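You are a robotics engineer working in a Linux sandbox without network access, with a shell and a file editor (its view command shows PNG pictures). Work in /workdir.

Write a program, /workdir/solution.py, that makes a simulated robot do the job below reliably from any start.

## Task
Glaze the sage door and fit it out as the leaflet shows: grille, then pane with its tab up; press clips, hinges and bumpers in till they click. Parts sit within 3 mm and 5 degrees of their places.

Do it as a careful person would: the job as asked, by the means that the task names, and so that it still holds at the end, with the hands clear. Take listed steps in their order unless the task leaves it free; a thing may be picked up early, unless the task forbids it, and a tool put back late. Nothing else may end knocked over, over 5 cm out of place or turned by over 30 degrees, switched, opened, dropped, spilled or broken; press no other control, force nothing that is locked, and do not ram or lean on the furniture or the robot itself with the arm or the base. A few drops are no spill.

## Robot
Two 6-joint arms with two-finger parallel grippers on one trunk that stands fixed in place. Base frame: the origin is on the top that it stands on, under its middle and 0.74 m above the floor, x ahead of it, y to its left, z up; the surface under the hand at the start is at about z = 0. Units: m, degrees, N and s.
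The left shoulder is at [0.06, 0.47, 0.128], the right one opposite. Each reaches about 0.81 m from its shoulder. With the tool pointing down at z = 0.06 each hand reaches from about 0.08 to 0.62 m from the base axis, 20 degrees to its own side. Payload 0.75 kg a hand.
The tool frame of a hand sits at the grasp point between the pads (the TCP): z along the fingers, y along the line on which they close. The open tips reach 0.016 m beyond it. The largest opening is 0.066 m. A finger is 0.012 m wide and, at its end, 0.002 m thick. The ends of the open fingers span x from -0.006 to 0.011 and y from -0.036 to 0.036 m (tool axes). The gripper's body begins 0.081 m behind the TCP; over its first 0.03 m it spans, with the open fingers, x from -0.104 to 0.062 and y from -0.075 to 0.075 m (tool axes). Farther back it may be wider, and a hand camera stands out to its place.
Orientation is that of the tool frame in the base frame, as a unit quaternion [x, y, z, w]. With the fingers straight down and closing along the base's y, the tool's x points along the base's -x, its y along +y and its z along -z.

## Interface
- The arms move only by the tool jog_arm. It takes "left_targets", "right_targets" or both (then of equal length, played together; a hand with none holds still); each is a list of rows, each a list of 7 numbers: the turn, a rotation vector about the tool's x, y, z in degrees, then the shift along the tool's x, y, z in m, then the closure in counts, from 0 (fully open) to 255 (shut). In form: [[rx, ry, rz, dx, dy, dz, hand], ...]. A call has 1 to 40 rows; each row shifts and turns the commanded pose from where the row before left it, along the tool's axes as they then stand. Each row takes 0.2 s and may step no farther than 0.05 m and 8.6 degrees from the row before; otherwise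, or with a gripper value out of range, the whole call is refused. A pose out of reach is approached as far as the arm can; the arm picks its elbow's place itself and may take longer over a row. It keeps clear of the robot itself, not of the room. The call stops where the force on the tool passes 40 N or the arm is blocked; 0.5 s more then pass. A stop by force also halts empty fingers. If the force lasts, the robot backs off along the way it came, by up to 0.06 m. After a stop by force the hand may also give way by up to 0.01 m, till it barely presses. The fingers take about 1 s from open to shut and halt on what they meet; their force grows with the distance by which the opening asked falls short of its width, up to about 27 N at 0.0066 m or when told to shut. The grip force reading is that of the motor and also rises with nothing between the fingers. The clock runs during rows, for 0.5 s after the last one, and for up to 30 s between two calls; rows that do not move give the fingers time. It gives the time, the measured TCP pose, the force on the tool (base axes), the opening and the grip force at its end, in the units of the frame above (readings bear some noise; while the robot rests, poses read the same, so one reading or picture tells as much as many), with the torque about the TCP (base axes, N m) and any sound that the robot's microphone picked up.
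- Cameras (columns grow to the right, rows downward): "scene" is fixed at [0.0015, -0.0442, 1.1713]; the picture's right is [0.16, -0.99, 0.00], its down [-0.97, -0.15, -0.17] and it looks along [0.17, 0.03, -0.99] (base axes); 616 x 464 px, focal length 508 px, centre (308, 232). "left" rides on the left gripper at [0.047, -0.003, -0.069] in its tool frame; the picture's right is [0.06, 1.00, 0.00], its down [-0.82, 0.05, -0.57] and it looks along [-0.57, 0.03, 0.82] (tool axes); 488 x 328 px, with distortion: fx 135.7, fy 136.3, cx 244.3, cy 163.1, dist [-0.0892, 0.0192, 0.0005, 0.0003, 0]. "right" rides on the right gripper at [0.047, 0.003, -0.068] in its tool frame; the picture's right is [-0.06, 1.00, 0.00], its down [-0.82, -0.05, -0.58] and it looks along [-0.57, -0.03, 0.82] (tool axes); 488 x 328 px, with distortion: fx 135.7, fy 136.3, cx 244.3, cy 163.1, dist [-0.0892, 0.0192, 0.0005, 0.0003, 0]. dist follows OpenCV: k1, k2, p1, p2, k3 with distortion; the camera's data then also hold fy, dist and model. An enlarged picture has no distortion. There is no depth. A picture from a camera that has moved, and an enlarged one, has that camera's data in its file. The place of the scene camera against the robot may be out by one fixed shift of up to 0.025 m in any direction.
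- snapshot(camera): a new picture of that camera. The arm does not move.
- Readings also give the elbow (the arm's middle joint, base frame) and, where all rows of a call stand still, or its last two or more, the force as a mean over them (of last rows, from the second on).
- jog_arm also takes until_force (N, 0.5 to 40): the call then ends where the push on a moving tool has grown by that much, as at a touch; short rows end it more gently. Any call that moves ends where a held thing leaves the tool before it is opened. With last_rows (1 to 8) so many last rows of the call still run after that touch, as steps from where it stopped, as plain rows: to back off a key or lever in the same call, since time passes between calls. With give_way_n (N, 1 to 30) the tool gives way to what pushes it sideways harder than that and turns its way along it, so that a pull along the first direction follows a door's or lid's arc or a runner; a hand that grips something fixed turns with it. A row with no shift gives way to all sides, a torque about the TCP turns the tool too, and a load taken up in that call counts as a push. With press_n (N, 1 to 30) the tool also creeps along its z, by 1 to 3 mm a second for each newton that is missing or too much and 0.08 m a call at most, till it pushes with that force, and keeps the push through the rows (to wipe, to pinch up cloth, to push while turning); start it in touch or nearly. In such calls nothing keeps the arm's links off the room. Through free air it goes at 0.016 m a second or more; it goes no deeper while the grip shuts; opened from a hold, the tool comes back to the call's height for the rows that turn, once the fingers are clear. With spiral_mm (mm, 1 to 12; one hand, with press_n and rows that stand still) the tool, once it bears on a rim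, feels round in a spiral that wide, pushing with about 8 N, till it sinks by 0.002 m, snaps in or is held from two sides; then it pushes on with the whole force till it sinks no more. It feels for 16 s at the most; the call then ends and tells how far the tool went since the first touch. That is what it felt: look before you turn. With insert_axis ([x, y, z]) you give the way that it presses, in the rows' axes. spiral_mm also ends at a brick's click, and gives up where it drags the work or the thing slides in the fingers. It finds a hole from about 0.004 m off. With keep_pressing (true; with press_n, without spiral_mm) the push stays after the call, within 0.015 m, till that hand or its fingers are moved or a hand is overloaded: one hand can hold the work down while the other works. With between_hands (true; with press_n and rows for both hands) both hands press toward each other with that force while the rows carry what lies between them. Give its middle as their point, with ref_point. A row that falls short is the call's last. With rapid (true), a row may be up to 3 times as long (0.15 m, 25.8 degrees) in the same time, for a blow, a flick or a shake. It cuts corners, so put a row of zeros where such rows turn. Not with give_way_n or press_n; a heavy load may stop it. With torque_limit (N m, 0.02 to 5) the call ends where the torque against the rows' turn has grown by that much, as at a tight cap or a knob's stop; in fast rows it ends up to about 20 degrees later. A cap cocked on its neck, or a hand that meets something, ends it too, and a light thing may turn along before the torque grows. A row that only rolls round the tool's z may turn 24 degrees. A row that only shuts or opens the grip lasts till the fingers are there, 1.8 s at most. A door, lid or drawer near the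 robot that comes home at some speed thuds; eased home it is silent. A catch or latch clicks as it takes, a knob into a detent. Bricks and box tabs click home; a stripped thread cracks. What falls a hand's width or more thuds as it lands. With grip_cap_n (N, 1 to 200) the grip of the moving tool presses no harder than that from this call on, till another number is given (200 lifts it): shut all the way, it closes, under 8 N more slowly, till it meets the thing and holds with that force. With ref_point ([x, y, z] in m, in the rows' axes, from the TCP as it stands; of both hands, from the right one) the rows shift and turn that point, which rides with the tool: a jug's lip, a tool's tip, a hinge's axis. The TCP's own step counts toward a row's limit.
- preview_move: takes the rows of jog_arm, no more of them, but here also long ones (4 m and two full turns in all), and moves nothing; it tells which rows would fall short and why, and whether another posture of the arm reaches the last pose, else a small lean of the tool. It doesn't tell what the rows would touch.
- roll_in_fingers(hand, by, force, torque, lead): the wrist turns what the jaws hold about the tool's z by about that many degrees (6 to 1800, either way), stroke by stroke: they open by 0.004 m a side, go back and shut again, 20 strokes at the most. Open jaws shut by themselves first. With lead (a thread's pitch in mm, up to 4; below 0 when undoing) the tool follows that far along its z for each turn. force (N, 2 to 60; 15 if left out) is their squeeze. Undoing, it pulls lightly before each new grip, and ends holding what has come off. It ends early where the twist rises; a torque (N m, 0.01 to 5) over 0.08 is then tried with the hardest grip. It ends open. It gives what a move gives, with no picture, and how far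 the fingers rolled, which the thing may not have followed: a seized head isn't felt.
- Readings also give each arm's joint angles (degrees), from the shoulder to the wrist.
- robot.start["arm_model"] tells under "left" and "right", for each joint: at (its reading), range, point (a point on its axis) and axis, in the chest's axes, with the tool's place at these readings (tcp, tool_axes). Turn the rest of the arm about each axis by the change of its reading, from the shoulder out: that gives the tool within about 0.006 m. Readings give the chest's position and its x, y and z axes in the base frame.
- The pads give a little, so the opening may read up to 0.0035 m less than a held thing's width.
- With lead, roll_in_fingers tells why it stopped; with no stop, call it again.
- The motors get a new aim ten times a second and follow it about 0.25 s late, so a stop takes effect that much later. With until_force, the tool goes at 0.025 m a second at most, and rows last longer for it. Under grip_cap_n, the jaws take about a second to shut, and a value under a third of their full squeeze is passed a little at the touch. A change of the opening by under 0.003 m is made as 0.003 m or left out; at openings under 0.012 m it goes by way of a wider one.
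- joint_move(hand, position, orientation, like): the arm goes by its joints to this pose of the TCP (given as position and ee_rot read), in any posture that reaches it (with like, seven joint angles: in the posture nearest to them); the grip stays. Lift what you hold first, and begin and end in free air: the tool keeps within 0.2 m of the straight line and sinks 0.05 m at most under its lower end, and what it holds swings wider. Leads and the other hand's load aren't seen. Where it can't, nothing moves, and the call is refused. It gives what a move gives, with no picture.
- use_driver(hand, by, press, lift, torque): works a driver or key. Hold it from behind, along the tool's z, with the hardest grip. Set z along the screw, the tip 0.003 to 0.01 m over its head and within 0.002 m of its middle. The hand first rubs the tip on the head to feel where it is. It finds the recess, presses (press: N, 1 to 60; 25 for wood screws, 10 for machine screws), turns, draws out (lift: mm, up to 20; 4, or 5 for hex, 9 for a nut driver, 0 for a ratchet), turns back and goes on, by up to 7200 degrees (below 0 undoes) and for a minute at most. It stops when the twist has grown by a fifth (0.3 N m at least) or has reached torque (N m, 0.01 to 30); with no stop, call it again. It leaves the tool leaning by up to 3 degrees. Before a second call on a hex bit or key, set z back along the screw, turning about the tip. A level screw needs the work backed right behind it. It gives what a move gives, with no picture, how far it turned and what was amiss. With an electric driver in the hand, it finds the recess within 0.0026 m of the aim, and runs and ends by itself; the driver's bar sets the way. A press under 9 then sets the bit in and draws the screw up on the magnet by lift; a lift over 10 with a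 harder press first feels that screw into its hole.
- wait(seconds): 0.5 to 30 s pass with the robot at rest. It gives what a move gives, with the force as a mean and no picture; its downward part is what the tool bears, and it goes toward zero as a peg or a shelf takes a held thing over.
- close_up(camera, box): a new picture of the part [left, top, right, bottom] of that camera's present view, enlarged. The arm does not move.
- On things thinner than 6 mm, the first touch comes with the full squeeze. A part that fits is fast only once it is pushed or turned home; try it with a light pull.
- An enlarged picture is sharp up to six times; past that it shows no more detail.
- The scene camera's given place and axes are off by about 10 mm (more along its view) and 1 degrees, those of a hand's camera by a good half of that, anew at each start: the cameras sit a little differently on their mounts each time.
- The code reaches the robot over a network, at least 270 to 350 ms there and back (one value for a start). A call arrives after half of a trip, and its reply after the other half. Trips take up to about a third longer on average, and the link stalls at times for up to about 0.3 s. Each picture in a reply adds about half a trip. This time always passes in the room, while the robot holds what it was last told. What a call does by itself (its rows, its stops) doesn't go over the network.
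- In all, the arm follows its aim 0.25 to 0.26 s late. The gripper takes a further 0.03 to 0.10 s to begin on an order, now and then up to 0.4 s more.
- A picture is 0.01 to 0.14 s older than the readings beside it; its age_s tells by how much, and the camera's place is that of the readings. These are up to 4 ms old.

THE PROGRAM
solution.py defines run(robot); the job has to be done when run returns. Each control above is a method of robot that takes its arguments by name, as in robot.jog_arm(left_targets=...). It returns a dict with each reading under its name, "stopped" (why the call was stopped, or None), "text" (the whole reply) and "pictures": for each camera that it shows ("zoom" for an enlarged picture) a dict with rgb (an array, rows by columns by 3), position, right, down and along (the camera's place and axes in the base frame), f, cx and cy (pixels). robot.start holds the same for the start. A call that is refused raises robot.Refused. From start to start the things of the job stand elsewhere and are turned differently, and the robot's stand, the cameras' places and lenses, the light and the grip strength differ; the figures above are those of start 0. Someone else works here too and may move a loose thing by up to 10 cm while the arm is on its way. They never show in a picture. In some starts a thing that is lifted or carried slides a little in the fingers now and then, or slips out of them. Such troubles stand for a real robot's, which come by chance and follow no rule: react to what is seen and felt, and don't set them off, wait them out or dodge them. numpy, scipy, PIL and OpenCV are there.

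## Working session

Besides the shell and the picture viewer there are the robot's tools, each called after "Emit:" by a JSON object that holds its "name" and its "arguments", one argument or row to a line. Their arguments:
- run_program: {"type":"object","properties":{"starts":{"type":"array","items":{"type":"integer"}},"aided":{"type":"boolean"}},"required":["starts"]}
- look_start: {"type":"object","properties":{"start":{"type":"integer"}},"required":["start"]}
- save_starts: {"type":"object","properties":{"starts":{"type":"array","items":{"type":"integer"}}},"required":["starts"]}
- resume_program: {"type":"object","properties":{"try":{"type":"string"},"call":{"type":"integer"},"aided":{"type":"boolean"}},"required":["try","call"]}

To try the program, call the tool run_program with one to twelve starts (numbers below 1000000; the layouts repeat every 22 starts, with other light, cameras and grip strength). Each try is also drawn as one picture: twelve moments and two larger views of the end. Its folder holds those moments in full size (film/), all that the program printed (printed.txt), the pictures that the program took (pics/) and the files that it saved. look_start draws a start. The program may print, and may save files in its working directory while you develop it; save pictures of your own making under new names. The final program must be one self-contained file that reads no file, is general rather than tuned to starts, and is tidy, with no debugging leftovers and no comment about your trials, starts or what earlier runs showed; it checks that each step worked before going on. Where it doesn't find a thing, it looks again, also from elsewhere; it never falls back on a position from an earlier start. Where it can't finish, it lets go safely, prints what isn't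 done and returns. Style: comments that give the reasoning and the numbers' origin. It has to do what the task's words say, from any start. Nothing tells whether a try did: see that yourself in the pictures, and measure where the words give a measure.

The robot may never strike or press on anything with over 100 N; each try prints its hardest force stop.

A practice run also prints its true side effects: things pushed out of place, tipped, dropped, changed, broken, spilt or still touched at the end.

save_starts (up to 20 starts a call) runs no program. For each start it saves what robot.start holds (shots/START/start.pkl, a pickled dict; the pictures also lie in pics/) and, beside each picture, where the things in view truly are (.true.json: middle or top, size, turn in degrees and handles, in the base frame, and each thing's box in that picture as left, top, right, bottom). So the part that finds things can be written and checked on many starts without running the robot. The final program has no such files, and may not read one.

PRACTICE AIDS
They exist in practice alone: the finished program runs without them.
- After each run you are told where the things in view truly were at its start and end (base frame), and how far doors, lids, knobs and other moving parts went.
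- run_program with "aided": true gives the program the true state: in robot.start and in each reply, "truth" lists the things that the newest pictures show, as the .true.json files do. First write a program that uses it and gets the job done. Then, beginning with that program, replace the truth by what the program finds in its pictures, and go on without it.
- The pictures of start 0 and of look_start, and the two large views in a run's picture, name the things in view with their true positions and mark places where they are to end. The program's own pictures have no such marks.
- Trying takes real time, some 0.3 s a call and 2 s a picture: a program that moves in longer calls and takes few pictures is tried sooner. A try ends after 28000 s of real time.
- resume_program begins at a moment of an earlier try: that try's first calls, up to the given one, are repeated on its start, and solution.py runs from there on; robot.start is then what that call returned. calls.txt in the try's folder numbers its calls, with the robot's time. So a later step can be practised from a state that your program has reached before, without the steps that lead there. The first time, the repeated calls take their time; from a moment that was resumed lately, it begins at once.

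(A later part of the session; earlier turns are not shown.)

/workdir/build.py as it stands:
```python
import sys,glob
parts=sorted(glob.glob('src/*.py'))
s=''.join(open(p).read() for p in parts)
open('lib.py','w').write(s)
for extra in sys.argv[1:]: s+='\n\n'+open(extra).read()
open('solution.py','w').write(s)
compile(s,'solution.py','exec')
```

```bash
cd /workdir && cat src/a_geometry.py src/b_fit.py src/c_door.py
```

```text
import cv2
import numpy as np

X, Y, Z = np.eye(3)
DOWN = np.diag([-1.0, 1.0, -1.0])      # tool axes with the fingers straight down


class Trouble(Exception):
    """A step did not work; the text says what was seen or felt."""


# ---------------------------------------------------------------- geometry
# Poses are 4 x 4 matrices. Lengths are in m; angles are in radians unless named degrees.

def rot(vector):
    return cv2.Rodrigues(np.asarray(vector, float))[0]


def rotvec(R):
    half = np.array([R[2, 1] - R[1, 2], R[0, 2] - R[2, 0], R[1, 0] - R[0, 1]]) / 2
    if np.trace(R) > 2.999:             # OpenCV rounds tiny turns to nothing
        return half
    return cv2.Rodrigues(np.ascontiguousarray(R))[0].ravel()


def pose(R=np.eye(3), p=(0, 0, 0)):
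    T = np.eye(4)
    T[:3, :3], T[:3, 3] = R, p
    return T


def shift(*p):
    return pose(p=np.ravel(p))


def turn(axis, degrees):
    return pose(rot(np.asarray(axis) * np.radians(degrees)))


def inv(T):
    return pose(T[:3, :3].T, -T[:3, :3].T @ T[:3, 3])


def apply(T, points):
    return np.asarray(points) @ T[:3, :3].T + T[:3, 3]


def stepped(T, x):
    """T shifted by x[:3] and turned by x[3:], both in its own axes."""
    return T @ pose(rot(x[3:]), x[:3])


def step_between(A, B):
    """The x for which stepped(A, x) is B."""
    D = inv(A) @ B
    return np.r_[D[:3, 3], rotvec(D[:3, :3])]


def blend(A, B, share):
    return stepped(A, step_between(A, B) * share)


def norm(v):
    return float(np.linalg.norm(v))


def unit(v):
    return np.asarray(v, float) / max(norm(v), 1e-12)


def cross(a, b):
    return np.array([a[1] * b[2] - a[2] * b[1], a[2] * b[0] - a[0] * b[2], a[0] * b[1] - a[1] * b[0]])


def angle_about(axis, a, b):
    """The turn about axis that takes a toward b."""
    return np.arctan2(axis @ cross(a, b), a @ b - (a @ axis) * (b @ axis))


def degrees_between(a, b):
    return float(np.degrees(np.arccos(np.clip(unit(a) @ unit(b), -1, 1))))


def heading(v):
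    return float(np.degrees(np.arctan2(v[1], v[0])))


def wrapped(a):
    return (a + np.pi) % (2 * np.pi) - np.pi


def spread(mm, degrees):
    """Standard deviations of a pose (3 shifts, 3 turns), from mm and degrees."""
    return np.r_[np.broadcast_to(mm, 3) / 1000.0, np.radians(np.broadcast_to(degrees, 3))]


def quaternion_matrix(q):
    q = unit(q) * (1 if q[3] >= 0 else -1)
    return rot(unit(q[:3]) * 2 * np.arctan2(norm(q[:3]), q[3]))


# ---------------------------------------------------------------- pictures and edge fitting

class View:
    """An enlarged, hence undistorted, picture with the pose of its camera."""

    def __init__(self, picture, camera):
        self.rgb = cv2.GaussianBlur(picture["rgb"].astype(np.float32), (0, 0), 0.6)
        self.f = picture["f"]
        self.centre = np.array([picture["cx"], picture["cy"]]) - 0.5
        self.camera = camera
        self.hidden = np.zeros(self.rgb.shape[:2], np.uint8)    # 1 where the fingers or a load block the view

    def pixels(self, points, T=np.eye(4)):
        """Where points of a thing at pose T show in the picture."""
        q = apply(inv(self.camera) @ T, points)
        return q[..., :2] / np.maximum(q[..., 2:], 1e-3) * self.f + self.centre

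    def on_level(self, pixel, z):
        """The point at height z that a pixel shows."""
        ray = self.camera[:3, :3] @ np.r_[(np.asarray(pixel) - self.centre) / self.f, 1]
        return self.camera[:3, 3] + ray * (z - self.camera[2, 3]) / min(ray[2], -1e-3)

    def sample(self, image, uv):
        uv = np.clip(uv, -9e3, 9e3).astype(np.float32)
        return cv2.remap(image, uv[..., 0], uv[..., 1], cv2.INTER_LINEAR, borderMode=cv2.BORDER_REPLICATE)

    def shows(self, uv, margin=2):
        rows, columns = self.hidden.shape
        inside = (uv > margin).all(-1) & (uv < [columns - 1 - margin, rows - 1 - margin]).all(-1)
        at = np.where(inside[..., None], uv, 0).round().astype(int)
        return inside & (self.hidden[at[..., 1], at[..., 0]] == 0)

    def outline(self, points, T=np.eye(4), grow=0):
        """A mask of the convex outline of some points."""
        mask = np.zeros_like(self.hidden)
        hull = cv2.convexHull(np.clip(self.pixels(points, T), -9e3, 9e3).round().astype(np.int32))
        cv2.fillConvexPoly(mask, hull, 1)
        if grow:
            cv2.polylines(mask, [hull], True, 1, 2 * grow)
        return mask

    def hide(self, points, T=np.eye(4), grow=3):
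        self.hidden |= self.outline(points, T, grow)

    def top_view(self, image, centre, half, cell):
        """The level plane through centre, laid flat with rows along x; and where that is seen."""
        x, y = (np.arange(-h, h + cell / 2, cell) for h in half)
        grid = np.stack(np.meshgrid(x, y, [0.0], indexing="ij"), -1)[:, :, 0] + centre
        uv = self.pixels(grid)
        return self.sample(image, uv), self.shows(uv), grid


def line(a, b, gap=0.003):
    """Points along an edge, each with the edge's direction: rows of 6 numbers."""
    a, b = np.array(a, float), np.array(b, float)
    count = max(2, round(norm(b - a) / gap))
    share = (np.arange(count)[:, None] + 0.5) / count
    return np.hstack([a + share * (b - a), np.tile(unit(b - a), (count, 1))])


def ring(centre, radius, count):
    a = (np.arange(count) + 0.5) * 2 * np.pi / count
    return np.c_[centre + radius * np.c_[np.cos(a), np.sin(a), 0 * a], -np.sin(a), np.cos(a), 0 * a]


def sides(hx, hy, z, centre=(0, 0), gap=0.004):
    """The four edges of a level rectangle, anticlockwise from the one that faces +x."""
    corners = [(centre[0] + a * hx, centre[1] + b * hy, z) for a, b in ((1, -1), (1, 1), (-1, 1), (-1, -1))]
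    return [line(corners[k], corners[(k + 1) % 4], gap) for k in range(4)]


class Fit:
    """A fitted pose, its information matrix, and the share and count of edge points that agree."""

    def __init__(self, T, information=np.zeros((6, 6)), share=0.0, count=0):
        self.T, self.information, self.share, self.count = T, information, share, count


def edges_near(view, image, edges, T, reach, least):
    """Looks across each edge of a model for brightness steps within reach pixels.

    A colour image gives steps of any kind; a one-channel image only rises toward the inside of
    an anticlockwise outline. Returns the points, their pixels and normals, and each step's
    offset and strength."""
    uv = view.pixels(edges[:, :3], T)
    along = view.pixels(edges[:, :3] + 1e-4 * edges[:, 3:], T) - uv
    normal = along[:, ::-1] * [1, -1] / (np.linalg.norm(along, axis=1, keepdims=True) + 1e-12)
    seen = view.shows(uv)
    points, uv, normal = edges[seen, :3], uv[seen], normal[seen]
    if len(points) < 4:
        return None
    offsets = np.arange(-reach - 1, reach + 1.01, 0.5)
    path = uv[:, None] + offsets[:, None] * normal[:, None]
    profile = view.sample(image, path)
    slope = profile[:, 2:] - profile[:, :-2]
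    if image.ndim == 3:
        slope = np.linalg.norm(slope, axis=2)
    a, b, c = slope[:, :-2], slope[:, 1:-1], slope[:, 2:]
    peak = (b > a) & (b >= c) & (b > least) & view.shows(path[:, 2:-2], 1)
    where = offsets[2:-2] + peak * 0.25 * (a - c) / np.minimum(a - 2 * b + c, -1e-6)
    return points, uv, normal, where, np.where(peak, np.minimum(b, 8 * least), 0)


def fit_edges(views, model, T, prior, reaches, feature=None, least=4.0, expected=None):
    """Moves pose T till the edges of model(eye) lie on steps in the views.

    prior holds the standard deviations about the expected pose. The search narrows through
    reaches (pixels); stray steps get little weight (Cauchy), and as neighbouring points share
    their errors, four count as one."""
    expected = T if expected is None else expected
    stiffness = np.diag(1 / prior ** 2)
    images = [feature(view) if feature else view.rgb for view in views]
    for reach in reaches:
        found = [(view, edges_near(view, image, model(apply(inv(T), view.camera[:3, 3])), T, reach, least))
                 for view, image in zip(views, images)]
        found = [(view, *steps) for view, steps in found if steps]
        if not found:
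            return Fit(T)
        for _ in range(3):
            information, pull, agree = np.zeros((6, 6)), np.zeros(6), []
            for view, points, uv, normal, where, strength in found:
                relative = inv(view.camera) @ T
                q = apply(relative, points)
                off = where - ((view.pixels(points, T) - uv) * normal).sum(1)[:, None]
                merit = strength * np.exp(-0.5 * (off / (0.6 * reach)) ** 2)
                hit = merit.max(1) > 0
                off = off[np.arange(len(off)), merit.argmax(1)] * hit
                per_metre = np.c_[normal, -(normal * q[:, :2]).sum(1) / q[:, 2]] * view.f / q[:, 2:]
                per_metre = per_metre @ relative[:3, :3]
                J = np.c_[per_metre, np.cross(points, per_metre)]
                weight = hit / (1 + (off / max(0.3, reach / 4)) ** 2) / max(0.3, reach / 3) ** 2 / 4
                information += J.T @ (J * weight[:, None])
                pull += J.T @ (weight * off)
                agree.append(hit & (abs(off) < max(0.8, reach / 2)))
            T = stepped(T, np.linalg.solve(information + stiffness, pull - stiffness @ step_between(expected, T)))
    agree = np.concatenate(agree)
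    return Fit(T, information, float(agree.mean()), int(agree.sum()))


# ---------------------------------------------------------------- the door
# Measured in close-ups. Origin: the middle of its upper face; x runs toward the hinge side.

DOOR_TOP = 0.050                        # its upper face over the table
DOOR_HALF = (0.120, 0.165)
DOOR_THICK = 0.020
REBATE_HALF = (0.0728, 0.1178)
REBATE_DEEP = 0.012
WINDOW_HALF = (0.0648, 0.1098)
JIG_HALF = (0.146, 0.191)
CLIP_HOLES = [(0.0795, 0.0), (0.0, 0.1245), (0.0, -0.1245), (-0.0795, 0.0)]
CUP_HOLES = [(0.0975, 0.100), (0.0975, -0.100)]
BUMPER_HOLES = [(-0.103, 0.148), (-0.103, -0.148)]
DOOR_FACE = np.vstack(
    sides(*DOOR_HALF, 0) + sides(*REBATE_HALF, 0)
    + sides(0.011, 0.025, 0, (-0.100, -0.055))                                   # the blue label
    + [ring((*c, 0), 0.0029, 12) for c in CLIP_HOLES] + [ring((*c, 0), 0.0025, 12) for c in BUMPER_HOLES]
    + [ring((*c, 0), 0.0177, 24) for c in CUP_HOLES]
    + [ring((0.088, c[1] + side, 0), 0.0042, 12) for c in CUP_HOLES for side in (-0.024, 0.024)])


def door_face(eye):
    return DOOR_FACE


def door_outline(eye):
    """The border of all that is green, which takes in whichever walls face the eye."""
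    edges = []
    for k, out in enumerate((X, Y, -X, -Y)):
        far = eye @ out
        edges.append(sides(*DOOR_HALF, -DOOR_THICK if far > DOOR_HALF[k % 2] else 0)[k])
        if far < WINDOW_HALF[k % 2]:
            inner = sides(*WINDOW_HALF, -DOOR_THICK)[k]
        elif (far - REBATE_HALF[k % 2]) * REBATE_DEEP > eye[2] * (REBATE_HALF[0] - WINDOW_HALF[0]):
            inner = sides(*REBATE_HALF, 0)[k]
        else:
            inner = sides(*WINDOW_HALF, -REBATE_DEEP)[k]
        edges.append(inner * [1, 1, 1, -1, -1, -1])
    return np.vstack(edges)


def sage(view):
    """0 to 100: greener than wood (redder) and than the table (bluer)."""
    r, g, b = cv2.split(view.rgb)
    green = np.minimum((g - r) / (g + r + 10) + 0.03, (g - b) / (g + b + 10) - 0.02)
    return cv2.GaussianBlur(np.clip(green * 20, 0, 1) * 100, (0, 0), 1)


def search_frame(view, image, inside, guess, reach, turns, cell=0.004):
    """Slides and turns a flat pattern over a view of the level of pose guess.

    inside(x, y) is +1 where the image should be 100, -1 where it should be 0, else 0.
    Returns the best pose and its score, which is 1 for a full match."""
    size = 0.24
    flat, seen, grid = view.top_view(image, guess[:3, 3], np.add(reach, [size, size]), cell)
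    flat = ((flat / 50 - 1) * seen).astype(np.float32)
    steps = round(size / cell)
    x, y = np.meshgrid(*[np.arange(-steps, steps + 1) * cell] * 2, indexing="ij")
    best = (guess, -1.0)
    for degrees in turns:
        R = turn(Z, degrees + heading(guess[:3, 0]))[:3, :3]
        pattern = inside(R[0, 0] * x + R[1, 0] * y, R[0, 1] * x + R[1, 1] * y).astype(np.float32)
        pattern = np.where(pattern > 0, 0.5 / (pattern > 0).sum(), 0.5 * pattern / (pattern < 0).sum())
        score = cv2.matchTemplate(flat, pattern.astype(np.float32), cv2.TM_CCORR)
        i, j = np.unravel_index(score.argmax(), score.shape)
        if score[i, j] > best[1]:
            best = (pose(R, grid[i + steps, j + steps]), float(score[i, j]))
    return best


def door_pattern(x, y):
    def within(half, more=0.0):
        return (abs(x) < half[0] + more) & (abs(y) < half[1] + more)
    frame = within(DOOR_HALF) & ~within(WINDOW_HALF)
    return 2.0 * frame - (within(DOOR_HALF, 0.025) & ~within(WINDOW_HALF, -0.025))


def fit_door(view, guess, rough):
    """The door's pose in a view; rough if the guess may be centimetres and degrees off."""
    prior, start = spread(1.5, 0.4), guess
    if rough:
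        prior = spread(25, 4)
        start = search_frame(view, sage(view), door_pattern, guess, (0.05, 0.05), range(-9, 10, 3))[0]
        start = fit_edges([view], door_outline, start, prior, (20, 14, 10, 7, 5), sage, 10, guess).T
    return fit_edges([view], door_face, start, prior, (4, 3, 2, 1.5, 1), expected=guess)
```

```bash
cd /workdir && cat src/e_arm.py src/f_calibration.py tmp/test_cal.py
```

```text
# ---------------------------------------------------------------- the arms

JOINTS = [0, 1, 3, 4, 5, 6]             # the third of the seven reported joints is a dummy
FRICTION = np.radians([0.12, 0.45, 0.40, 0.17, 0.20, 0.17])     # how far each joint trails its command
OPEN = 0.066
TIP = np.array([0.0035, 0.0, 0.0158])   # the middle of the fingertips in the tool frame
# The cameras' stated mounts, averaged over many pictures.
MOUNTS = {"left": pose(rot(np.radians([-28.10, -26.49, 83.61])), (0.04703, -0.00283, -0.06853)),
          "right": pose(rot(np.radians([-26.88, -28.57, 90.19])), (0.04703, 0.00283, -0.06853))}
# One finger's outline as its camera sees it, with y counted from the gripping face.
FINGER = np.array([(0.0163, 0.0197, -0.0242), (0.0085, 0.0015, 0.0158), (0.0085, 0, 0.0158),
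                   (-0.0015, 0, 0.0158), (-0.0156, 0.0040, -0.0242)])
# What makes an arm's readings wrong, with standard deviations: six joint zeros, four joints'
# sag per N m, the shift and the lean of its foot, and the shift and the turn of its camera.
ERRORS = np.r_[np.radians([1, 1, 1, 2.5, 2.5, 2.5]), np.radians([0.1, 0.15, 0.4, 0.4]),
               0.006, 0.006, 0.002, np.radians([0.4, 0.4]), spread(7, 0.6)]


def hand_pose(tip, yaw, tilt=0.0):
    """The tool with its fingertips at tip. At yaw 0 the camera is on the robot's side of the
    fingers; a tilt above 0 lowers the camera and points the fingers away from it."""
    return shift(tip) @ turn(Z, yaw) @ pose(DOWN) @ turn(Y, -tilt) @ shift(-TIP)


def finger_outline(width, side):
    return (FINGER + [0, width / 2, 0]) * [1, side, 1]


class Arm:
    """One arm: its kinematics, the model of its errors, its moves and its camera.

    "Read" poses are those that the robot reports and obeys; all others are true poses."""

    def __init__(self, robot, side):
        self.robot, self.side = robot, side
        model, chest = robot.start["arm_model"][side], np.array(robot.start["chest position"])
        self.zero = np.radians(model["at"])[JOINTS]
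        self.limits = np.radians(model["range"])[JOINTS]
        self.axes = np.array([unit(model["axis"][k]) for k in JOINTS])
        self.points = np.array(model["point"])[JOINTS] + chest
        self.home = pose(rot(rotvec(np.array(model["tool_axes"]).T)), model["tcp"] + chest)
        self.shoulder = self.points[1]
        self.errors = np.zeros(len(ERRORS))
        self.offsets = []               # pictures and readings disagree by a fixed millimetre or so
        self.lag = np.zeros(6)          # how far each joint's command is ahead of the joint
        self.closure = 0
        self.heard = ""
        self.note(robot.start)

    # Kinematics.

    def chain(self, q):
        """The tool's pose, and each joint's axis and place, at joint angles q."""
        R, p, axes, points = np.eye(3), np.zeros(3), [], []
        for axis, point, angle in zip(self.axes, self.points, q - self.zero):
            axes.append(R @ axis)
            points.append(R @ point + p)
            R = R @ rot(axis * angle)
            p = points[-1] - R @ point
        return pose(R, p) @ self.home, np.array(axes), np.array(points)

    def joints_for(self, T):
        """Joint angles for a read pose, elbow up and wrist bent down; None if it is too far."""
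        a, G = self.axes, T @ inv(self.home)
        upper, fore = self.points[2] - self.shoulder, self.points[4] - self.points[2]
        wrist = apply(G, self.points[4]) - self.shoulder
        cosine = (wrist @ wrist - upper @ upper - fore @ fore) / (2 * norm(upper) * norm(fore))
        if cosine > 0.999:
            return None
        waist = angle_about(a[0], upper + fore, wrist)
        bend = angle_about(a[2], upper, fore)
        elbow = np.sign(bend) * np.arccos(max(cosine, -1)) - bend
        lift = angle_about(a[1], upper + rot(a[2] * elbow) @ fore, rot(-a[0] * waist) @ wrist)
        rest = (rot(a[0] * waist) @ rot(a[1] * lift) @ rot(a[2] * elbow)).T @ G[:3, :3]
        bend = angle_about(a[4], a[3], a[5])
        pitch = np.sign(bend) * np.arccos(np.clip(a[3] @ rest @ a[5], -1, 1)) - bend
        roll = angle_about(a[3], rot(a[4] * pitch) @ a[5], rest @ a[5])
        spin = angle_about(a[5], a[4], (rot(a[3] * roll) @ rot(a[4] * pitch)).T @ rest @ a[4])
        return wrapped(self.zero + [waist, lift, elbow, roll, pitch, spin])

    def margin(self, q):
        """Degrees left to the nearest joint limit, or to a stretched elbow or a straight wrist."""
        if q is None:
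            return -99.0
        left = np.degrees(np.minimum(q - self.limits[:, 0], self.limits[:, 1] - q))
        return float(min(left.min(), np.degrees(q[2]) - 18, np.degrees(q[4]) - 15))

    # From readings to the truth and back.

    def deviation(self, q):
        """The motion from the read to the true tool at q, and what each error adds to it, as
        a shift of the origin and a turn."""
        tool, axes, points = self.chain(q)
        # Rough masses (kg) of upper arm, forearm and hand, for the torque that bends each joint.
        loads = [(1, (points[1] + points[2]) / 2, 0.8), (3, (points[2] + points[4]) / 2, 0.75),
                 (4, (points[4] + tool[:3, 3]) / 2, 0.75)]
        torque = np.array([sum(-9.8 * mass * axes[k] @ cross(centre - points[k], Z)
                               for last, centre, mass in loads if last >= k) for k in range(1, 5)])
        e = self.errors
        foot = shift(self.shoulder + e[10:13]) @ pose(rot([e[13], e[14], 0])) @ shift(-self.shoulder)
        bent, axes, points = self.chain(q + e[:6] + np.r_[0, e[6:10] * torque, 0])
        joints = np.c_[np.cross(points, axes), axes].T
        leans = np.array([np.r_[cross(self.shoulder, axis), axis] for axis in (X, Y)]).T
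        return foot @ bent @ inv(tool), np.c_[joints, joints[:, 1:5] * torque, np.eye(6)[:, :3], leans]

    def mount(self):
        stated = MOUNTS[self.side]
        return pose(rot(self.errors[18:]) @ stated[:3, :3], stated[:3, 3] + self.errors[15:18])

    @property
    def pose(self):
        return self.deviation(self.q)[0] @ self.read

    def aim(self, T):
        """The joint readings at which the tool is truly at T; None if it is too far."""
        q = self.joints_for(T)
        for _ in range(2):
            if q is not None:
                q = self.joints_for(inv(self.deviation(q)[0]) @ T)
        return q

    # Moves.

    def note(self, reply):
        def reading(name):
            return np.array(reply[f"{self.side}_{name}"], float)
        self.read = pose(quaternion_matrix(reading("ee_rot")), reading("position"))
        self.q = np.radians(reading("joint angles"))[JOINTS]
        self.width = float(reading("width"))
        self.force = reading("mean force" if f"{self.side}_mean force" in reply else "ft_force")

    def here(self):
        """The joint angles worked out from the read pose, which is finer than their own readings."""
        q = self.joints_for(self.read)
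        return self.q if q is None or abs(q - self.q).max() > 0.05 else q

    def jog(self, poses, **options):
        """Commands the changes from each of these poses to the next. Returns why it stopped, or None."""
        rows = []
        for a, b in zip(poses, poses[1:]):
            x = step_between(a, b)
            rows.append([*np.degrees(x[3:]).round(4).tolist(), *x[:3].round(6).tolist(), self.closure])
        for first in range(0, len(rows), 40):
            reply = self.robot.jog_arm(**{f"{self.side}_targets": rows[first:first + 40]}, **options)
            self.note(reply)
            self.heard += "".join(f"{value} " for name, value in reply.items() if "sound" in name or "heard" in name)
            if reply["stopped"]:
                return reply["stopped"]
        return None

    def follow(self, path, rest=1, **options):
        """Goes through the joint angles in path. Each joint that has to move is commanded
        beyond its goal by its friction; the others are relaxed, so that they don't creep."""
        start = self.here()
        way = np.clip((path[-1] - ([start] + path)[max(len(path) - 3, 0)]) / (0.15 * FRICTION), -1, 1)
        lag = FRICTION * way
        shares = np.minimum(np.arange(1, len(path) + 1) / min(len(path), 2), 1)
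        commands = [start + self.lag] + [q + self.lag + (lag - self.lag) * s for q, s in zip(path, shares)]
        poses = [self.chain(q)[0] for q in commands]
        stopped = self.jog(poses + poses[-1:] * rest, **options)
        self.lag = np.zeros(6) if stopped else np.clip(commands[-1] - self.here(), -FRICTION, FRICTION)
        return stopped

    def line_to(self, T, step=0.02, degrees=5.0):
        """Joint angles along the straight way to T."""
        start = self.pose
        x = step_between(start, T)
        count = int(max(norm(x[:3]) / step, np.degrees(norm(x[3:])) / degrees)) + 1
        path = [self.aim(blend(start, T, (k + 1) / count)) for k in range(count)]
        if any(q is None for q in path) or abs(np.diff([self.q] + path, axis=0)).max() > 1:
            raise Trouble(f"the {self.side} arm can't reach along that line")
        return path

    def move(self, T, step=0.02, degrees=5.0, **options):
        return self.follow(self.line_to(T, step, degrees), **options)

    def swing_path(self, start, goal, step=0.03):
        """Joint angles along the straight way in joint space, starting and ending gently."""
        share = np.linspace(0, 1, 25)
        tools = [self.chain(start + (goal - start) * s)[0] for s in share]
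        steps = [step_between(a, b) for a, b in zip(tools, tools[1:])]
        rows = np.r_[0, np.cumsum([max(norm(x[:3]) / step, np.degrees(norm(x[3:])) / 7) + 1e-6 for x in steps])]
        speeds = np.ones(int(rows[-1]) + 2)
        speeds[[0, -1]] = 0.5
        marks = np.cumsum(speeds) / speeds.sum() * rows[-1]
        return [start + (goal - start) * s for s in np.interp(marks, rows, share)]

    def settle(self, T, within=0.0006, point=TIP, tries=6):
        """Corrects the pose till this point of the tool is near enough its goal. Every move
        scatters by about 0.6 mm, so it may take a few."""
        for _ in range(tries):
            miss = apply(T, point) - apply(self.pose, point)
            if norm(miss * [1, 1, 0.6]) < within and np.degrees(norm(step_between(self.pose, T)[3:])) < 0.7:
                return True
            self.move(T, 0.01)
        return False

    def grip(self, width, **options):
        self.closure = int(np.clip(round(255 * (1 - width / OPEN)), 0, 255))
        self.jog([np.eye(4)] * 2, **options)

    # The camera.

    def look(self, at=None, half=0.05, box=(94, 0, 394, 200)):
        """A picture that spans half to either side of the point at, or else this box of pixels."""
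        if at is not None:
            q = apply(inv(self.pose @ self.mount()), at)
            flat = q[:2] / max(q[2], 0.01)
            r2 = min(flat @ flat, 3.0)
            # The lens as stated: 135.7 px, barrel distortion, 488 x 328 px; 6 times is the sharp limit.
            centre = flat * (1 - 0.0892 * r2 + 0.0192 * r2 * r2) * 135.7 + (244.3, 163.1)
            size = np.clip(135.7 * half / max(q[2], 0.01), 27.5, 150) * np.array([488 / 328, 1])
            centre = np.clip(centre, size, (488, 328) - size)
            box = [*(centre - size), *(centre + size)]
        picture = self.robot.close_up(camera=self.side, box=[round(b) for b in box])["pictures"]["zoom"]
        axes = np.array([picture["right"], picture["down"], picture["along"]]).T
        read = pose(rot(rotvec(axes)), picture["position"]) @ inv(MOUNTS[self.side])
        self.offsets.append(read[:3, 3] - self.read[:3, 3])
        self.read = shift(-np.median(self.offsets, axis=0)) @ read
        view = View(picture, self.pose @ self.mount())
        view.arm, view.q, view.read, view.width = self, self.q, self.read, self.width
        self.hide_fingers(view)
        return view

    def hide_fingers(self, view):
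        """Masks each finger from its tip to the picture's corner."""
        view.hidden[:] = 0
        tool = view.camera @ inv(self.mount())
        for side in (-1, 1):
            uv = view.pixels(finger_outline(view.width, side), tool)
            ends = [uv[k] + 9 * (uv[k] - uv[near]) for k, near in ((4, 3), (0, 1))]
            corner = np.vstack([uv, ends[0], ends[0] + ends[1] - uv[2], ends[1]]).round().astype(np.int32)
            cv2.fillPoly(view.hidden, [corner], 1)
            cv2.polylines(view.hidden, [corner], True, 1, 7)


# ---------------------------------------------------------------- calibration

def darkness(view):
    return -60 * np.log(view.rgb.max(2) + 15)


def fit_fingers(view):
    """The tool's pose in a view, from the outline of the two black fingertips."""
    edges = []
    for side in (-1, 1):
        corners = finger_outline(view.width, side)[::-side]
        edges += [line(a, b, 0.0008 if norm(a - b) < 0.02 else 0.002) for a, b in zip(corners, corners[1:])]
    edges = np.vstack(edges)
    edges = edges[edges[:, 2] > -0.004]
    tool = view.camera @ inv(view.arm.mount())
    view.hidden[:] = 0
    # The mount may be 15 mm off, so first try a grid of shifts for the best contrast across the outline.
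    along = view.pixels(edges[:, :3] + 1e-4 * edges[:, 3:], tool) - view.pixels(edges[:, :3], tool)
    inward = 7 * along[:, ::-1] * [1, -1] / np.linalg.norm(along, axis=1, keepdims=True)
    shifts = np.mgrid[-8:9, -8:9, -8:9].reshape(3, -1).T * 0.002
    uv = view.pixels(edges[:, :3] + shifts[:, None], tool)
    dark = darkness(view)
    contrast = np.clip(view.sample(dark, uv + inward) - view.sample(dark, uv - inward), -40, 40) * view.shows(uv)
    start = tool @ shift(shifts[contrast.sum(1).argmax()])
    return fit_edges([view], lambda eye: edges, start, spread(10, 1), (10, 6, 4, 2, 1.5), darkness, 3, tool)


class Calibration:
    """Finds both arms' errors and the door's place by least squares over all sightings of the
    door and of the fingers. Near the door that leaves about 0.3 mm and 0.1 degrees."""

    def __init__(self, arms, door):
        self.arms, self.door = arms, door
        self.sightings = []
        self.covariance = None

    def add(self, view, fit, fingers=False):
        # The model is not exact, which limits how much one sighting may count.
        floor = spread(0.05, 0.1) if fingers else spread(0.3, 0.08)
        covariance = np.linalg.inv(fit.information + np.diag(1 / spread(100, 30) ** 2)) * 4 + np.diag(floor ** 2)
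        self.sightings.append((view.arm, view.q, view.read, inv(view.camera) @ fit.T,
                               np.linalg.inv(covariance), fingers))
        for _ in range(3):
            self.improve()

    def improve(self):
        size = len(ERRORS)
        errors = np.concatenate([arm.errors for arm in self.arms])
        information = np.diag(np.r_[np.tile(1 / ERRORS ** 2, 2), 1, 1, 1])
        pull = np.r_[-errors / np.tile(ERRORS, 2) ** 2, 0, 0, 0]
        for arm, q, read, seen, weight, fingers in self.sightings:
            deviation, effects = arm.deviation(q)
            tool = deviation @ read
            camera = tool @ arm.mount()
            thing = camera @ seen
            mount = np.zeros((6, 6))
            mount[:3, :3] = mount[3:, 3:] = tool[:3, :3]
            mount[:3, 3:] = np.cross(camera[:3, 3], tool[:3, :3].T).T
            effects = np.c_[effects * (not fingers), mount]
            effects[:3] += np.cross(effects[3:].T, thing[:3, 3]).T
            J = np.zeros((6, 2 * size + 3))
            first = self.arms.index(arm) * size
            J[:, first:first + size] = effects
            if not fingers:
                J[:, -3:] = -np.eye(6)[:, [0, 1, 5]]
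            J = np.kron(np.eye(2), thing[:3, :3].T) @ J
            miss = step_between(thing, tool if fingers else self.door)
            weight = weight / (1 + miss @ weight @ miss / 25)       # a wrong sighting counts little
            information += J.T @ weight @ J
            pull += J.T @ weight @ miss
        change = np.linalg.solve(information, pull)
        for k, arm in enumerate(self.arms):
            arm.errors = arm.errors + change[k * size:(k + 1) * size]
        self.door = shift(change[-3], change[-2], 0) @ self.door @ pose(rot(Z * change[-1]))
import sys,pickle,time; sys.path[:0]=['.']
from lib import *
np.set_printoptions(precision=2,suppress=True,linewidth=200)
class Fake:
    def close_up(s,**k): return {'pictures':{'zoom':s.pic}}
for run in ('007_start9','007_start12','007_start14'):
    D=pickle.load(open(f'runs/{run}/log.pkl','rb')); rb=Fake(); rb.start=pickle.load(open(f'shots/{run.split("start")[1]}/start.pkl','rb'))
    arms=[Arm(rb,h) for h in('left','right')]; cal=Calibration(arms,shift(D['door'][0]+.01,D['door'][1]-.01,.05)); t=time.time()
    for a in arms:
        n=0;s=''
        for l in D['log']:
            if l['side']!=a.side or l['tag']=='small': continue
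            a.note(l['r']); rb.pic=l['pic']; v=a.look()
            assert abs(a.joints_for(a.chain(a.q)[0])-a.q).max()<.005,(a.joints_for(a.chain(a.q)[0])-a.q)
            if l['tag']=='finger':
                f=fit_fingers(v); cal.add(v,f,True); s+=' F%.2f'%f.share
            else:
                f=fit_door(v,cal.door,n<6); e=step_between(cal.door,f.T); s+=' [%.2f %.1f %.2f]'%(f.share,norm(e[:3])*1e3,np.degrees(norm(e[3:])))
                if f.share>.6: cal.add(v,f); n+=1
        print(a.side,s); print('   ',np.degrees(a.errors[:10]),a.errors[10:13]*1e3,a.errors[15:18]*1e3,np.degrees(a.errors[18:]))
    print(cal.door[:3,3]*1e3,heading(cal.door[:3,0]),time.time()-t)
```

```bash
cd /workdir && sed -i 's/\[::-side\]/[::side]/' src/f_calibration.py && python3 build.py && python3 tmp/test_cal.py; cat exp_cal.py; cat tmp/errmodel.py
```

```text
left  F0.86 F0.93 F0.91 [1.00 8.9 2.03] [1.00 2.4 0.64] [0.97 1.8 1.09] [0.88 11.4 3.41] [1.00 0.8 0.32] [0.99 0.8 0.31] [1.00 0.8 0.15] [0.98 0.5 0.18] [0.99 0.2 0.28] [0.97 0.8 0.09] [0.94 1.1 0.41] [1.00 0.8 0.12] [0.91 0.2 0.13] [0.99 0.4 0.09] [0.95 0.4 0.21] [0.99 0.4 0.17] [1.00 0.2 0.21] [0.97 0.6 0.22] [1.00 0.5 0.07] [0.99 0.2 0.06] [0.98 0.4 0.15] [0.95 0.5 0.21]
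    [ 0.03 -0.3   0.05 -0.12  1.52 -1.31 -0.   -0.06 -0.12  0.02] [ 0.   -0.   -0.21] [-1.45  1.05 -8.53] [ 0.03 -0.11 -0.29]
right  F0.99 F0.91 F0.97 [0.99 2.0 2.89] [0.86 1.9 0.43] [0.99 0.8 0.32] [1.00 0.5 0.08] [1.00 0.7 0.38] [0.99 0.4 0.09] [0.96 0.5 0.08] [0.96 0.6 0.20] [0.99 0.3 0.14] [0.99 0.5 0.26] [0.95 0.2 0.20] [1.00 0.4 0.11] [0.94 0.3 0.09] [0.97 0.6 0.10] [0.99 0.3 0.09] [0.99 0.1 0.09] [1.00 0.3 0.10] [1.00 0.3 0.11] [0.99 0.3 0.03] [0.98 0.1 0.12] [0.92 0.3 0.07] [1.00 0.1 0.07]
    [ 0.17 -0.13  0.05  0.32 -0.23  2.95  0.01 -0.    0.08 -0.03] [-0.71 -0.31 -0.51] [ 0.38 -3.1  -4.15] [-0.23  0.23 -0.34]
[332.47  46.21  50.  ] 0.25300420283922487 2.4545750617980957
left  F0.94 F0.95 F0.98 [0.98 12.0 1.68] [0.99 1.6 0.96] [0.80 9.9 2.94] [0.99 1.1 0.14] [1.00 1.1 0.15] [0.98 0.9 0.21] [0.93 0.6 0.09] [0.95 0.8 0.06] [0.99 0.4 0.14] [0.96 0.7 0.14] [0.95 0.4 0.12] [0.95 0.3 0.06] [0.98 0.3 0.26] [0.98 0.6 0.16] [0.99 0.2 0.11] [0.96 0.4 0.19] [0.99 0.4 0.05] [0.97 0.3 0.14] [0.97 0.2 0.16] [0.99 0.3 0.10] [0.98 0.7 0.12] [0.98 0.2 0.15]
    [ 0.01 -0.08 -0.24 -0.98  2.03 -0.14 -0.01  0.01 -0.07 -0.04] [ 0.   -0.   -0.35] [ 1.8   2.26 -3.19] [0.23 0.69 0.32]
right  F1.00 F0.96 F0.90 [0.99 8.2 3.91] [0.52 3.6 1.47] [1.00 3.0 1.35] [0.99 0.8 0.17] [0.76 2.7 1.32] [0.99 0.4 0.22] [0.93 0.5 0.14] [1.00 0.3 0.04] [1.00 0.3 0.18] [0.99 0.3 0.05] [0.98 0.4 0.17] [1.00 0.6 0.17] [0.99 0.5 0.26] [0.88 0.3 0.17] [0.99 0.5 0.06] [0.99 0.3 0.08] [0.95 0.4 0.12] [0.99 0.1 0.05] [0.99 0.4 0.17] [1.00 0.4 0.14] [0.99 0.2 0.14] [1.00 0.4 0.15]
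    [-0.76  0.09  0.17  3.56  1.08  1.47  0.    0.01 -0.04 -0.14] [ 1.73 -1.32  0.41] [-2.72  0.39  9.67] [-0.46  0.27  0.  ]
[279.45  -1.74  50.  ] 0.3245146294264223 2.4624862670898438
left  F0.94 F0.93 F0.98 [0.48 23.4 7.56] [0.98 27.0 5.77] [0.95 2.9 0.20] [0.96 1.4 0.53] [1.00 0.2 0.22] [0.35 6.5 7.89] [0.63 8.8 1.34] [1.00 0.2 0.24] [0.94 0.6 0.59] [0.99 0.9 0.13] [0.99 0.7 0.30] [1.00 0.7 0.07] [0.96 0.2 0.12] [1.00 0.2 0.07] [0.97 0.1 0.21] [0.99 0.8 0.11] [0.96 0.3 0.13] [0.97 0.5 0.16] [0.99 0.1 0.05] [1.00 0.3 0.05] [0.89 0.0 0.02] [0.87 0.3 0.13]
    [-0.    0.06 -0.55 -5.16 -2.62  2.14  0.01  0.    0.02 -0.02] [ 0.    0.   -1.51] [ 2.52 -4.49  1.98] [ 0.39 -0.2   0.06]
right  F0.97 F0.97 F0.91 [1.00 27.4 4.98] [0.74 4.3 0.92] [1.00 2.1 0.64] [0.99 1.3 0.26] [1.00 1.0 0.19] [0.99 1.5 0.25] [0.97 1.1 0.09] [1.00 0.8 0.17] [1.00 0.2 0.13] [1.00 0.7 0.29] [0.98 0.4 0.23] [1.00 0.3 0.19] [0.99 0.3 0.13] [1.00 0.3 0.10] [0.98 0.5 0.14] [1.00 0.2 0.11] [1.00 0.1 0.04] [0.99 0.3 0.15] [0.99 0.1 0.11] [0.99 0.2 0.23] [0.99 0.3 0.10] [0.97 0.6 0.12]
    [-0.31 -0.57 -0.23  0.75 -0.09 -3.35  0.    0.   -0.01 -0.05] [ 4.33  1.85 -1.13] [-9.52  0.13  6.01] [ 0.5  -0.56  0.4 ]
[341.11  47.19  50.  ] -0.08183874830623498 2.431506395339966
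import numpy as np, json, time, pickle
from scipy.spatial.transform import Rotation as Ro
DOWN=np.diag([-1.,1,-1])
def ori(yaw,tilt=0): return Ro.from_euler('z',yaw,degrees=True).as_matrix()@DOWN@Ro.from_euler('y',-tilt,degrees=True).as_matrix()
class Arm:
    def __init__(s,robot,side):
        s.robot=robot; s.side=side; s.p=np.array(robot.start[side+'_position']); s.R=DOWN.copy(); s.yaw=0; s.tilt=0; s.g=0
    def go(s,p,yaw,tilt,g=None,hold=2):
        if g is not None: s.g=g
        p=np.array(p); n=int(max(np.linalg.norm(p-s.p)/.03,(abs(yaw-s.yaw)+abs(tilt-s.tilt))/8))+1
        rows=[]; p0,y0,t0=s.p,s.yaw,s.tilt
        for a in np.linspace(0,1,n+1)[1:]:
            P=p0+(p-p0)*a; R=ori(y0+(yaw-y0)*a,t0+(tilt-t0)*a)
            rows.append([*Ro.from_matrix(s.R.T@R).as_rotvec(degrees=True).tolist(),*(s.R.T@(P-s.p)).tolist(),s.g]); s.p,s.R=P,R
        s.yaw,s.tilt=yaw,tilt
        rows+=[[0]*6+[s.g]]*hold
        for i in range(0,len(rows),40): s.r=s.robot.jog_arm(**{s.side+'_targets':rows[i:i+40]})
        if s.r['stopped']: print(s.r['stopped'])
        return s.r
def run(robot):
    log=[]; rng=np.random.default_rng(1)
    door=[t for t in robot.start['truth'] if t['name']=='sage door'][0]['centre']
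    A={h:Arm(robot,h) for h in ('left','right')}
    def pic(a,box,tag):
        z=robot.close_up(camera=a.side,box=box)['pictures']['zoom']
        log.append(dict(tag=tag,side=a.side,pic=z,r={k:v for k,v in a.r.items() if k not in('truth','pictures')},cmd=(a.p,a.R),yt=(a.yaw,a.tilt)))
    for h,sg in (('left',1),('right',-1)): A[h].go([.3,.47*sg,.25],0,0)
    for h,sg in (('left',1),('right',-1)):
        a=A[h]
        for g in (0,128,200):
            a.go(a.p,0,0,g,4); pic(a,[174,100,314,194] if g==0 else [199,110,289,170],'finger')
        a.g=0
        sh=np.array([.06,.47*sg])
        n=0
        while n<22:
            p=np.array([door[0]+rng.uniform(-.13,.08),door[1]+rng.uniform(-.15,.2)*sg,rng.uniform(.09,.2)])
            yaw=rng.uniform(-100,60)*sg; tilt=rng.choice([0,0,0,20,-25,35]); 
            if tilt: p[2]+=.03
            R=ori(yaw,tilt); w=p-.2*R[:,2]
            if np.hypot(np.linalg.norm(w[:2]-sh),w[2]-.128)>.57: continue
            if (p-.12*R[:,0])[0]>door[0]+.2 or w[0]<.17: continue
            n+=1
            a.go(p,yaw,tilt); pic(a,[94,0,394,200],'door')
            if n%5==0:
                for d in ([.006,0,0],[-.012,0,0],[.006,.006,0],[0,-.012,0],[0,.006,-.01]):
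                    a.go(a.p+d,yaw,tilt); pic(a,[94,0,394,200],'small')
        a.go(a.p+[0,0,.05],0,0); a.go([.3,.47*sg,.25],0,0)
    pickle.dump(dict(log=log,door=door,model=robot.start['arm_model']),open('log.pkl','wb'))
import sys,pickle; sys.path[:0]=['.','tmp']
from vis0 import *
from scipy.optimize import least_squares
np.set_printoptions(precision=2,suppress=True,linewidth=200)
J6=[0,1,3,4,5,6]
def chain(m,q):
    T=pose(p=(0,0,.128)); ax=[];pt=[]
    for k,i in enumerate(J6):
        a=np.array(m['axis'][i]); a/=np.linalg.norm(a); o=np.array(m['point'][i])
        ax.append(T[:3,:3]@a); pt.append(apply(T,o))
        R=cv2.Rodrigues(a*np.radians(q[i]-m['at'][i]))[0]; T=T@pose(R,o-R@o)
    return np.array(ax),np.array(pt),T@pose(np.array(m['tool_axes']).T,m['tcp'])
def design(m,r,side,camT,opts):
    ax,pt,Tt=chain(m,r[side+'_joint angles']); c=camT[:3,3]; cols=[]; sig=[]; names=[]
    def add(col,s,n): cols.append(col); sig.append(s); names.append(n)
    tw=[np.r_[np.cross(a,c-o),a] for a,o in zip(ax,pt)]
    for k in range(6): add(tw[k],.03,f'off{k}')
    com=[(1,(pt[1]+pt[2])/2,.8),(2,(pt[2]+pt[3])/2,.35),(3,(pt[3]+pt[4])/2,.4),(4,pt[5],.15),(5,Tt[:3,3]-.1*Tt[:3,2],.6)]
    tau=[sum(ax[k]@np.cross(p-pt[k],[0,0,-9.8*mm]) for j,p,mm in com if j>=k) for k in range(6)]
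    if 'sag' in opts:
        for k in (1,2,3,4): add(tw[k]*tau[k],.01 if k<3 else .03,f'sag{k}')
    if 'sign' in opts:
        for k in (2,3,4): add(tw[k]*np.tanh(tau[k]/.05),.01,f'bl{k}')
    q=np.radians(np.array(r[side+'_joint angles'])[J6])
    if 'gain' in opts:
        for k in range(6): add(tw[k]*(q[k]-[.9,.2,1.6,0,1.3,.5][k]),.01,f'gain{k}')
    Rt=Tt[:3,:3]
    for k in range(3): add(np.r_[Rt[:,k],0,0,0],.006,f'ct{k}')
    for k in range(3): add(np.r_[0,0,0,Rt[:,k]],.01,f'cr{k}')
    if 'base' in opts:
        for k in range(3): add(np.r_[np.eye(3)[k],0,0,0],.003,f'bt{k}')
        for k in range(2): add(np.r_[np.cross(np.eye(3)[k],c-pt[1]),np.eye(3)[k]],.005,f'br{k}')
    if 'len' in opts:
        add(np.r_[pt[2]-pt[1],0,0,0],.01,'l1'); add(np.r_[pt[4]-pt[2],0,0,0],.01,'l2')
    return np.array(cols).T,np.array(sig),names,np.linalg.norm(Tt[:3,3]-r[side+'_position'])
def solve(D,side,opts,show=False):
    O=[o for o in D['out'] if o['side']==side and o['good']>120 and o['good']/o['n']>.45]
    A=[];y=[];Wt=[]
    for o in O:
        a,sig,names,fk=design(D['model'][side],o['r'],side,o['read'],opts); A.append(a)
        y.append(np.r_[o['C'][:3,3]-o['read'][:3,3],cv2.Rodrigues(o['C'][:3,:3]@o['read'][:3,:3].T)[0].ravel()])
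        c=o['C'][:3,3]-[*D['door'][:2],.05]; M=np.eye(6); M[:3,3:]=-np.cross(np.eye(3),c).T*-1
        M[:3,3:]=np.array([np.cross(e,c) for e in np.eye(3)]).T
        S=M@np.linalg.inv(o['H'])@M.T*4+np.diag([.0003]*3+[.0015]*3)**2
        Wt.append(np.linalg.cholesky(np.linalg.inv(S)).T)
    w=np.ones(len(O))
    for it in range(10):
        AA=np.vstack([k*W@a for k,W,a in zip(w,Wt,A)]+[np.diag(1/sig)]); yy=np.r_[np.concatenate([k*W@b for k,W,b in zip(w,Wt,y)]),0*sig]
        x=np.linalg.lstsq(AA,yy,rcond=None)[0]; ch=np.array([np.linalg.norm(W@(b-a@x)) for W,a,b in zip(Wt,A,y)]); w=1/np.sqrt(1+(ch/4)**2)
    res=np.array([b-a@x for a,b in zip(A,y)])
    print(side,opts,len(O),'chi med %.1f'%np.median(ch),'mm',np.median(abs(res[:,:3]),0)*1000,'deg',np.degrees(np.median(abs(res[:,3:]),0)),'fk %.4f'%fk)
    if show: print('   ',' '.join(f"{n}={(v*1000 if n[:2] in('ct','bt') else np.degrees(v)):.2f}" for n,v in zip(names,x)))
    return x
if __name__=='__main__':
  for run in ('007_start9','007_start12','007_start14'):
    D=pickle.load(open(f'tmp/{run}.pkl','rb'))
    for side in ('left','right'):
        for opts in ('','sag','sag base','sag base sign gain len'): solve(D,side,opts,opts in('sag',) or 'len' in opts)
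```

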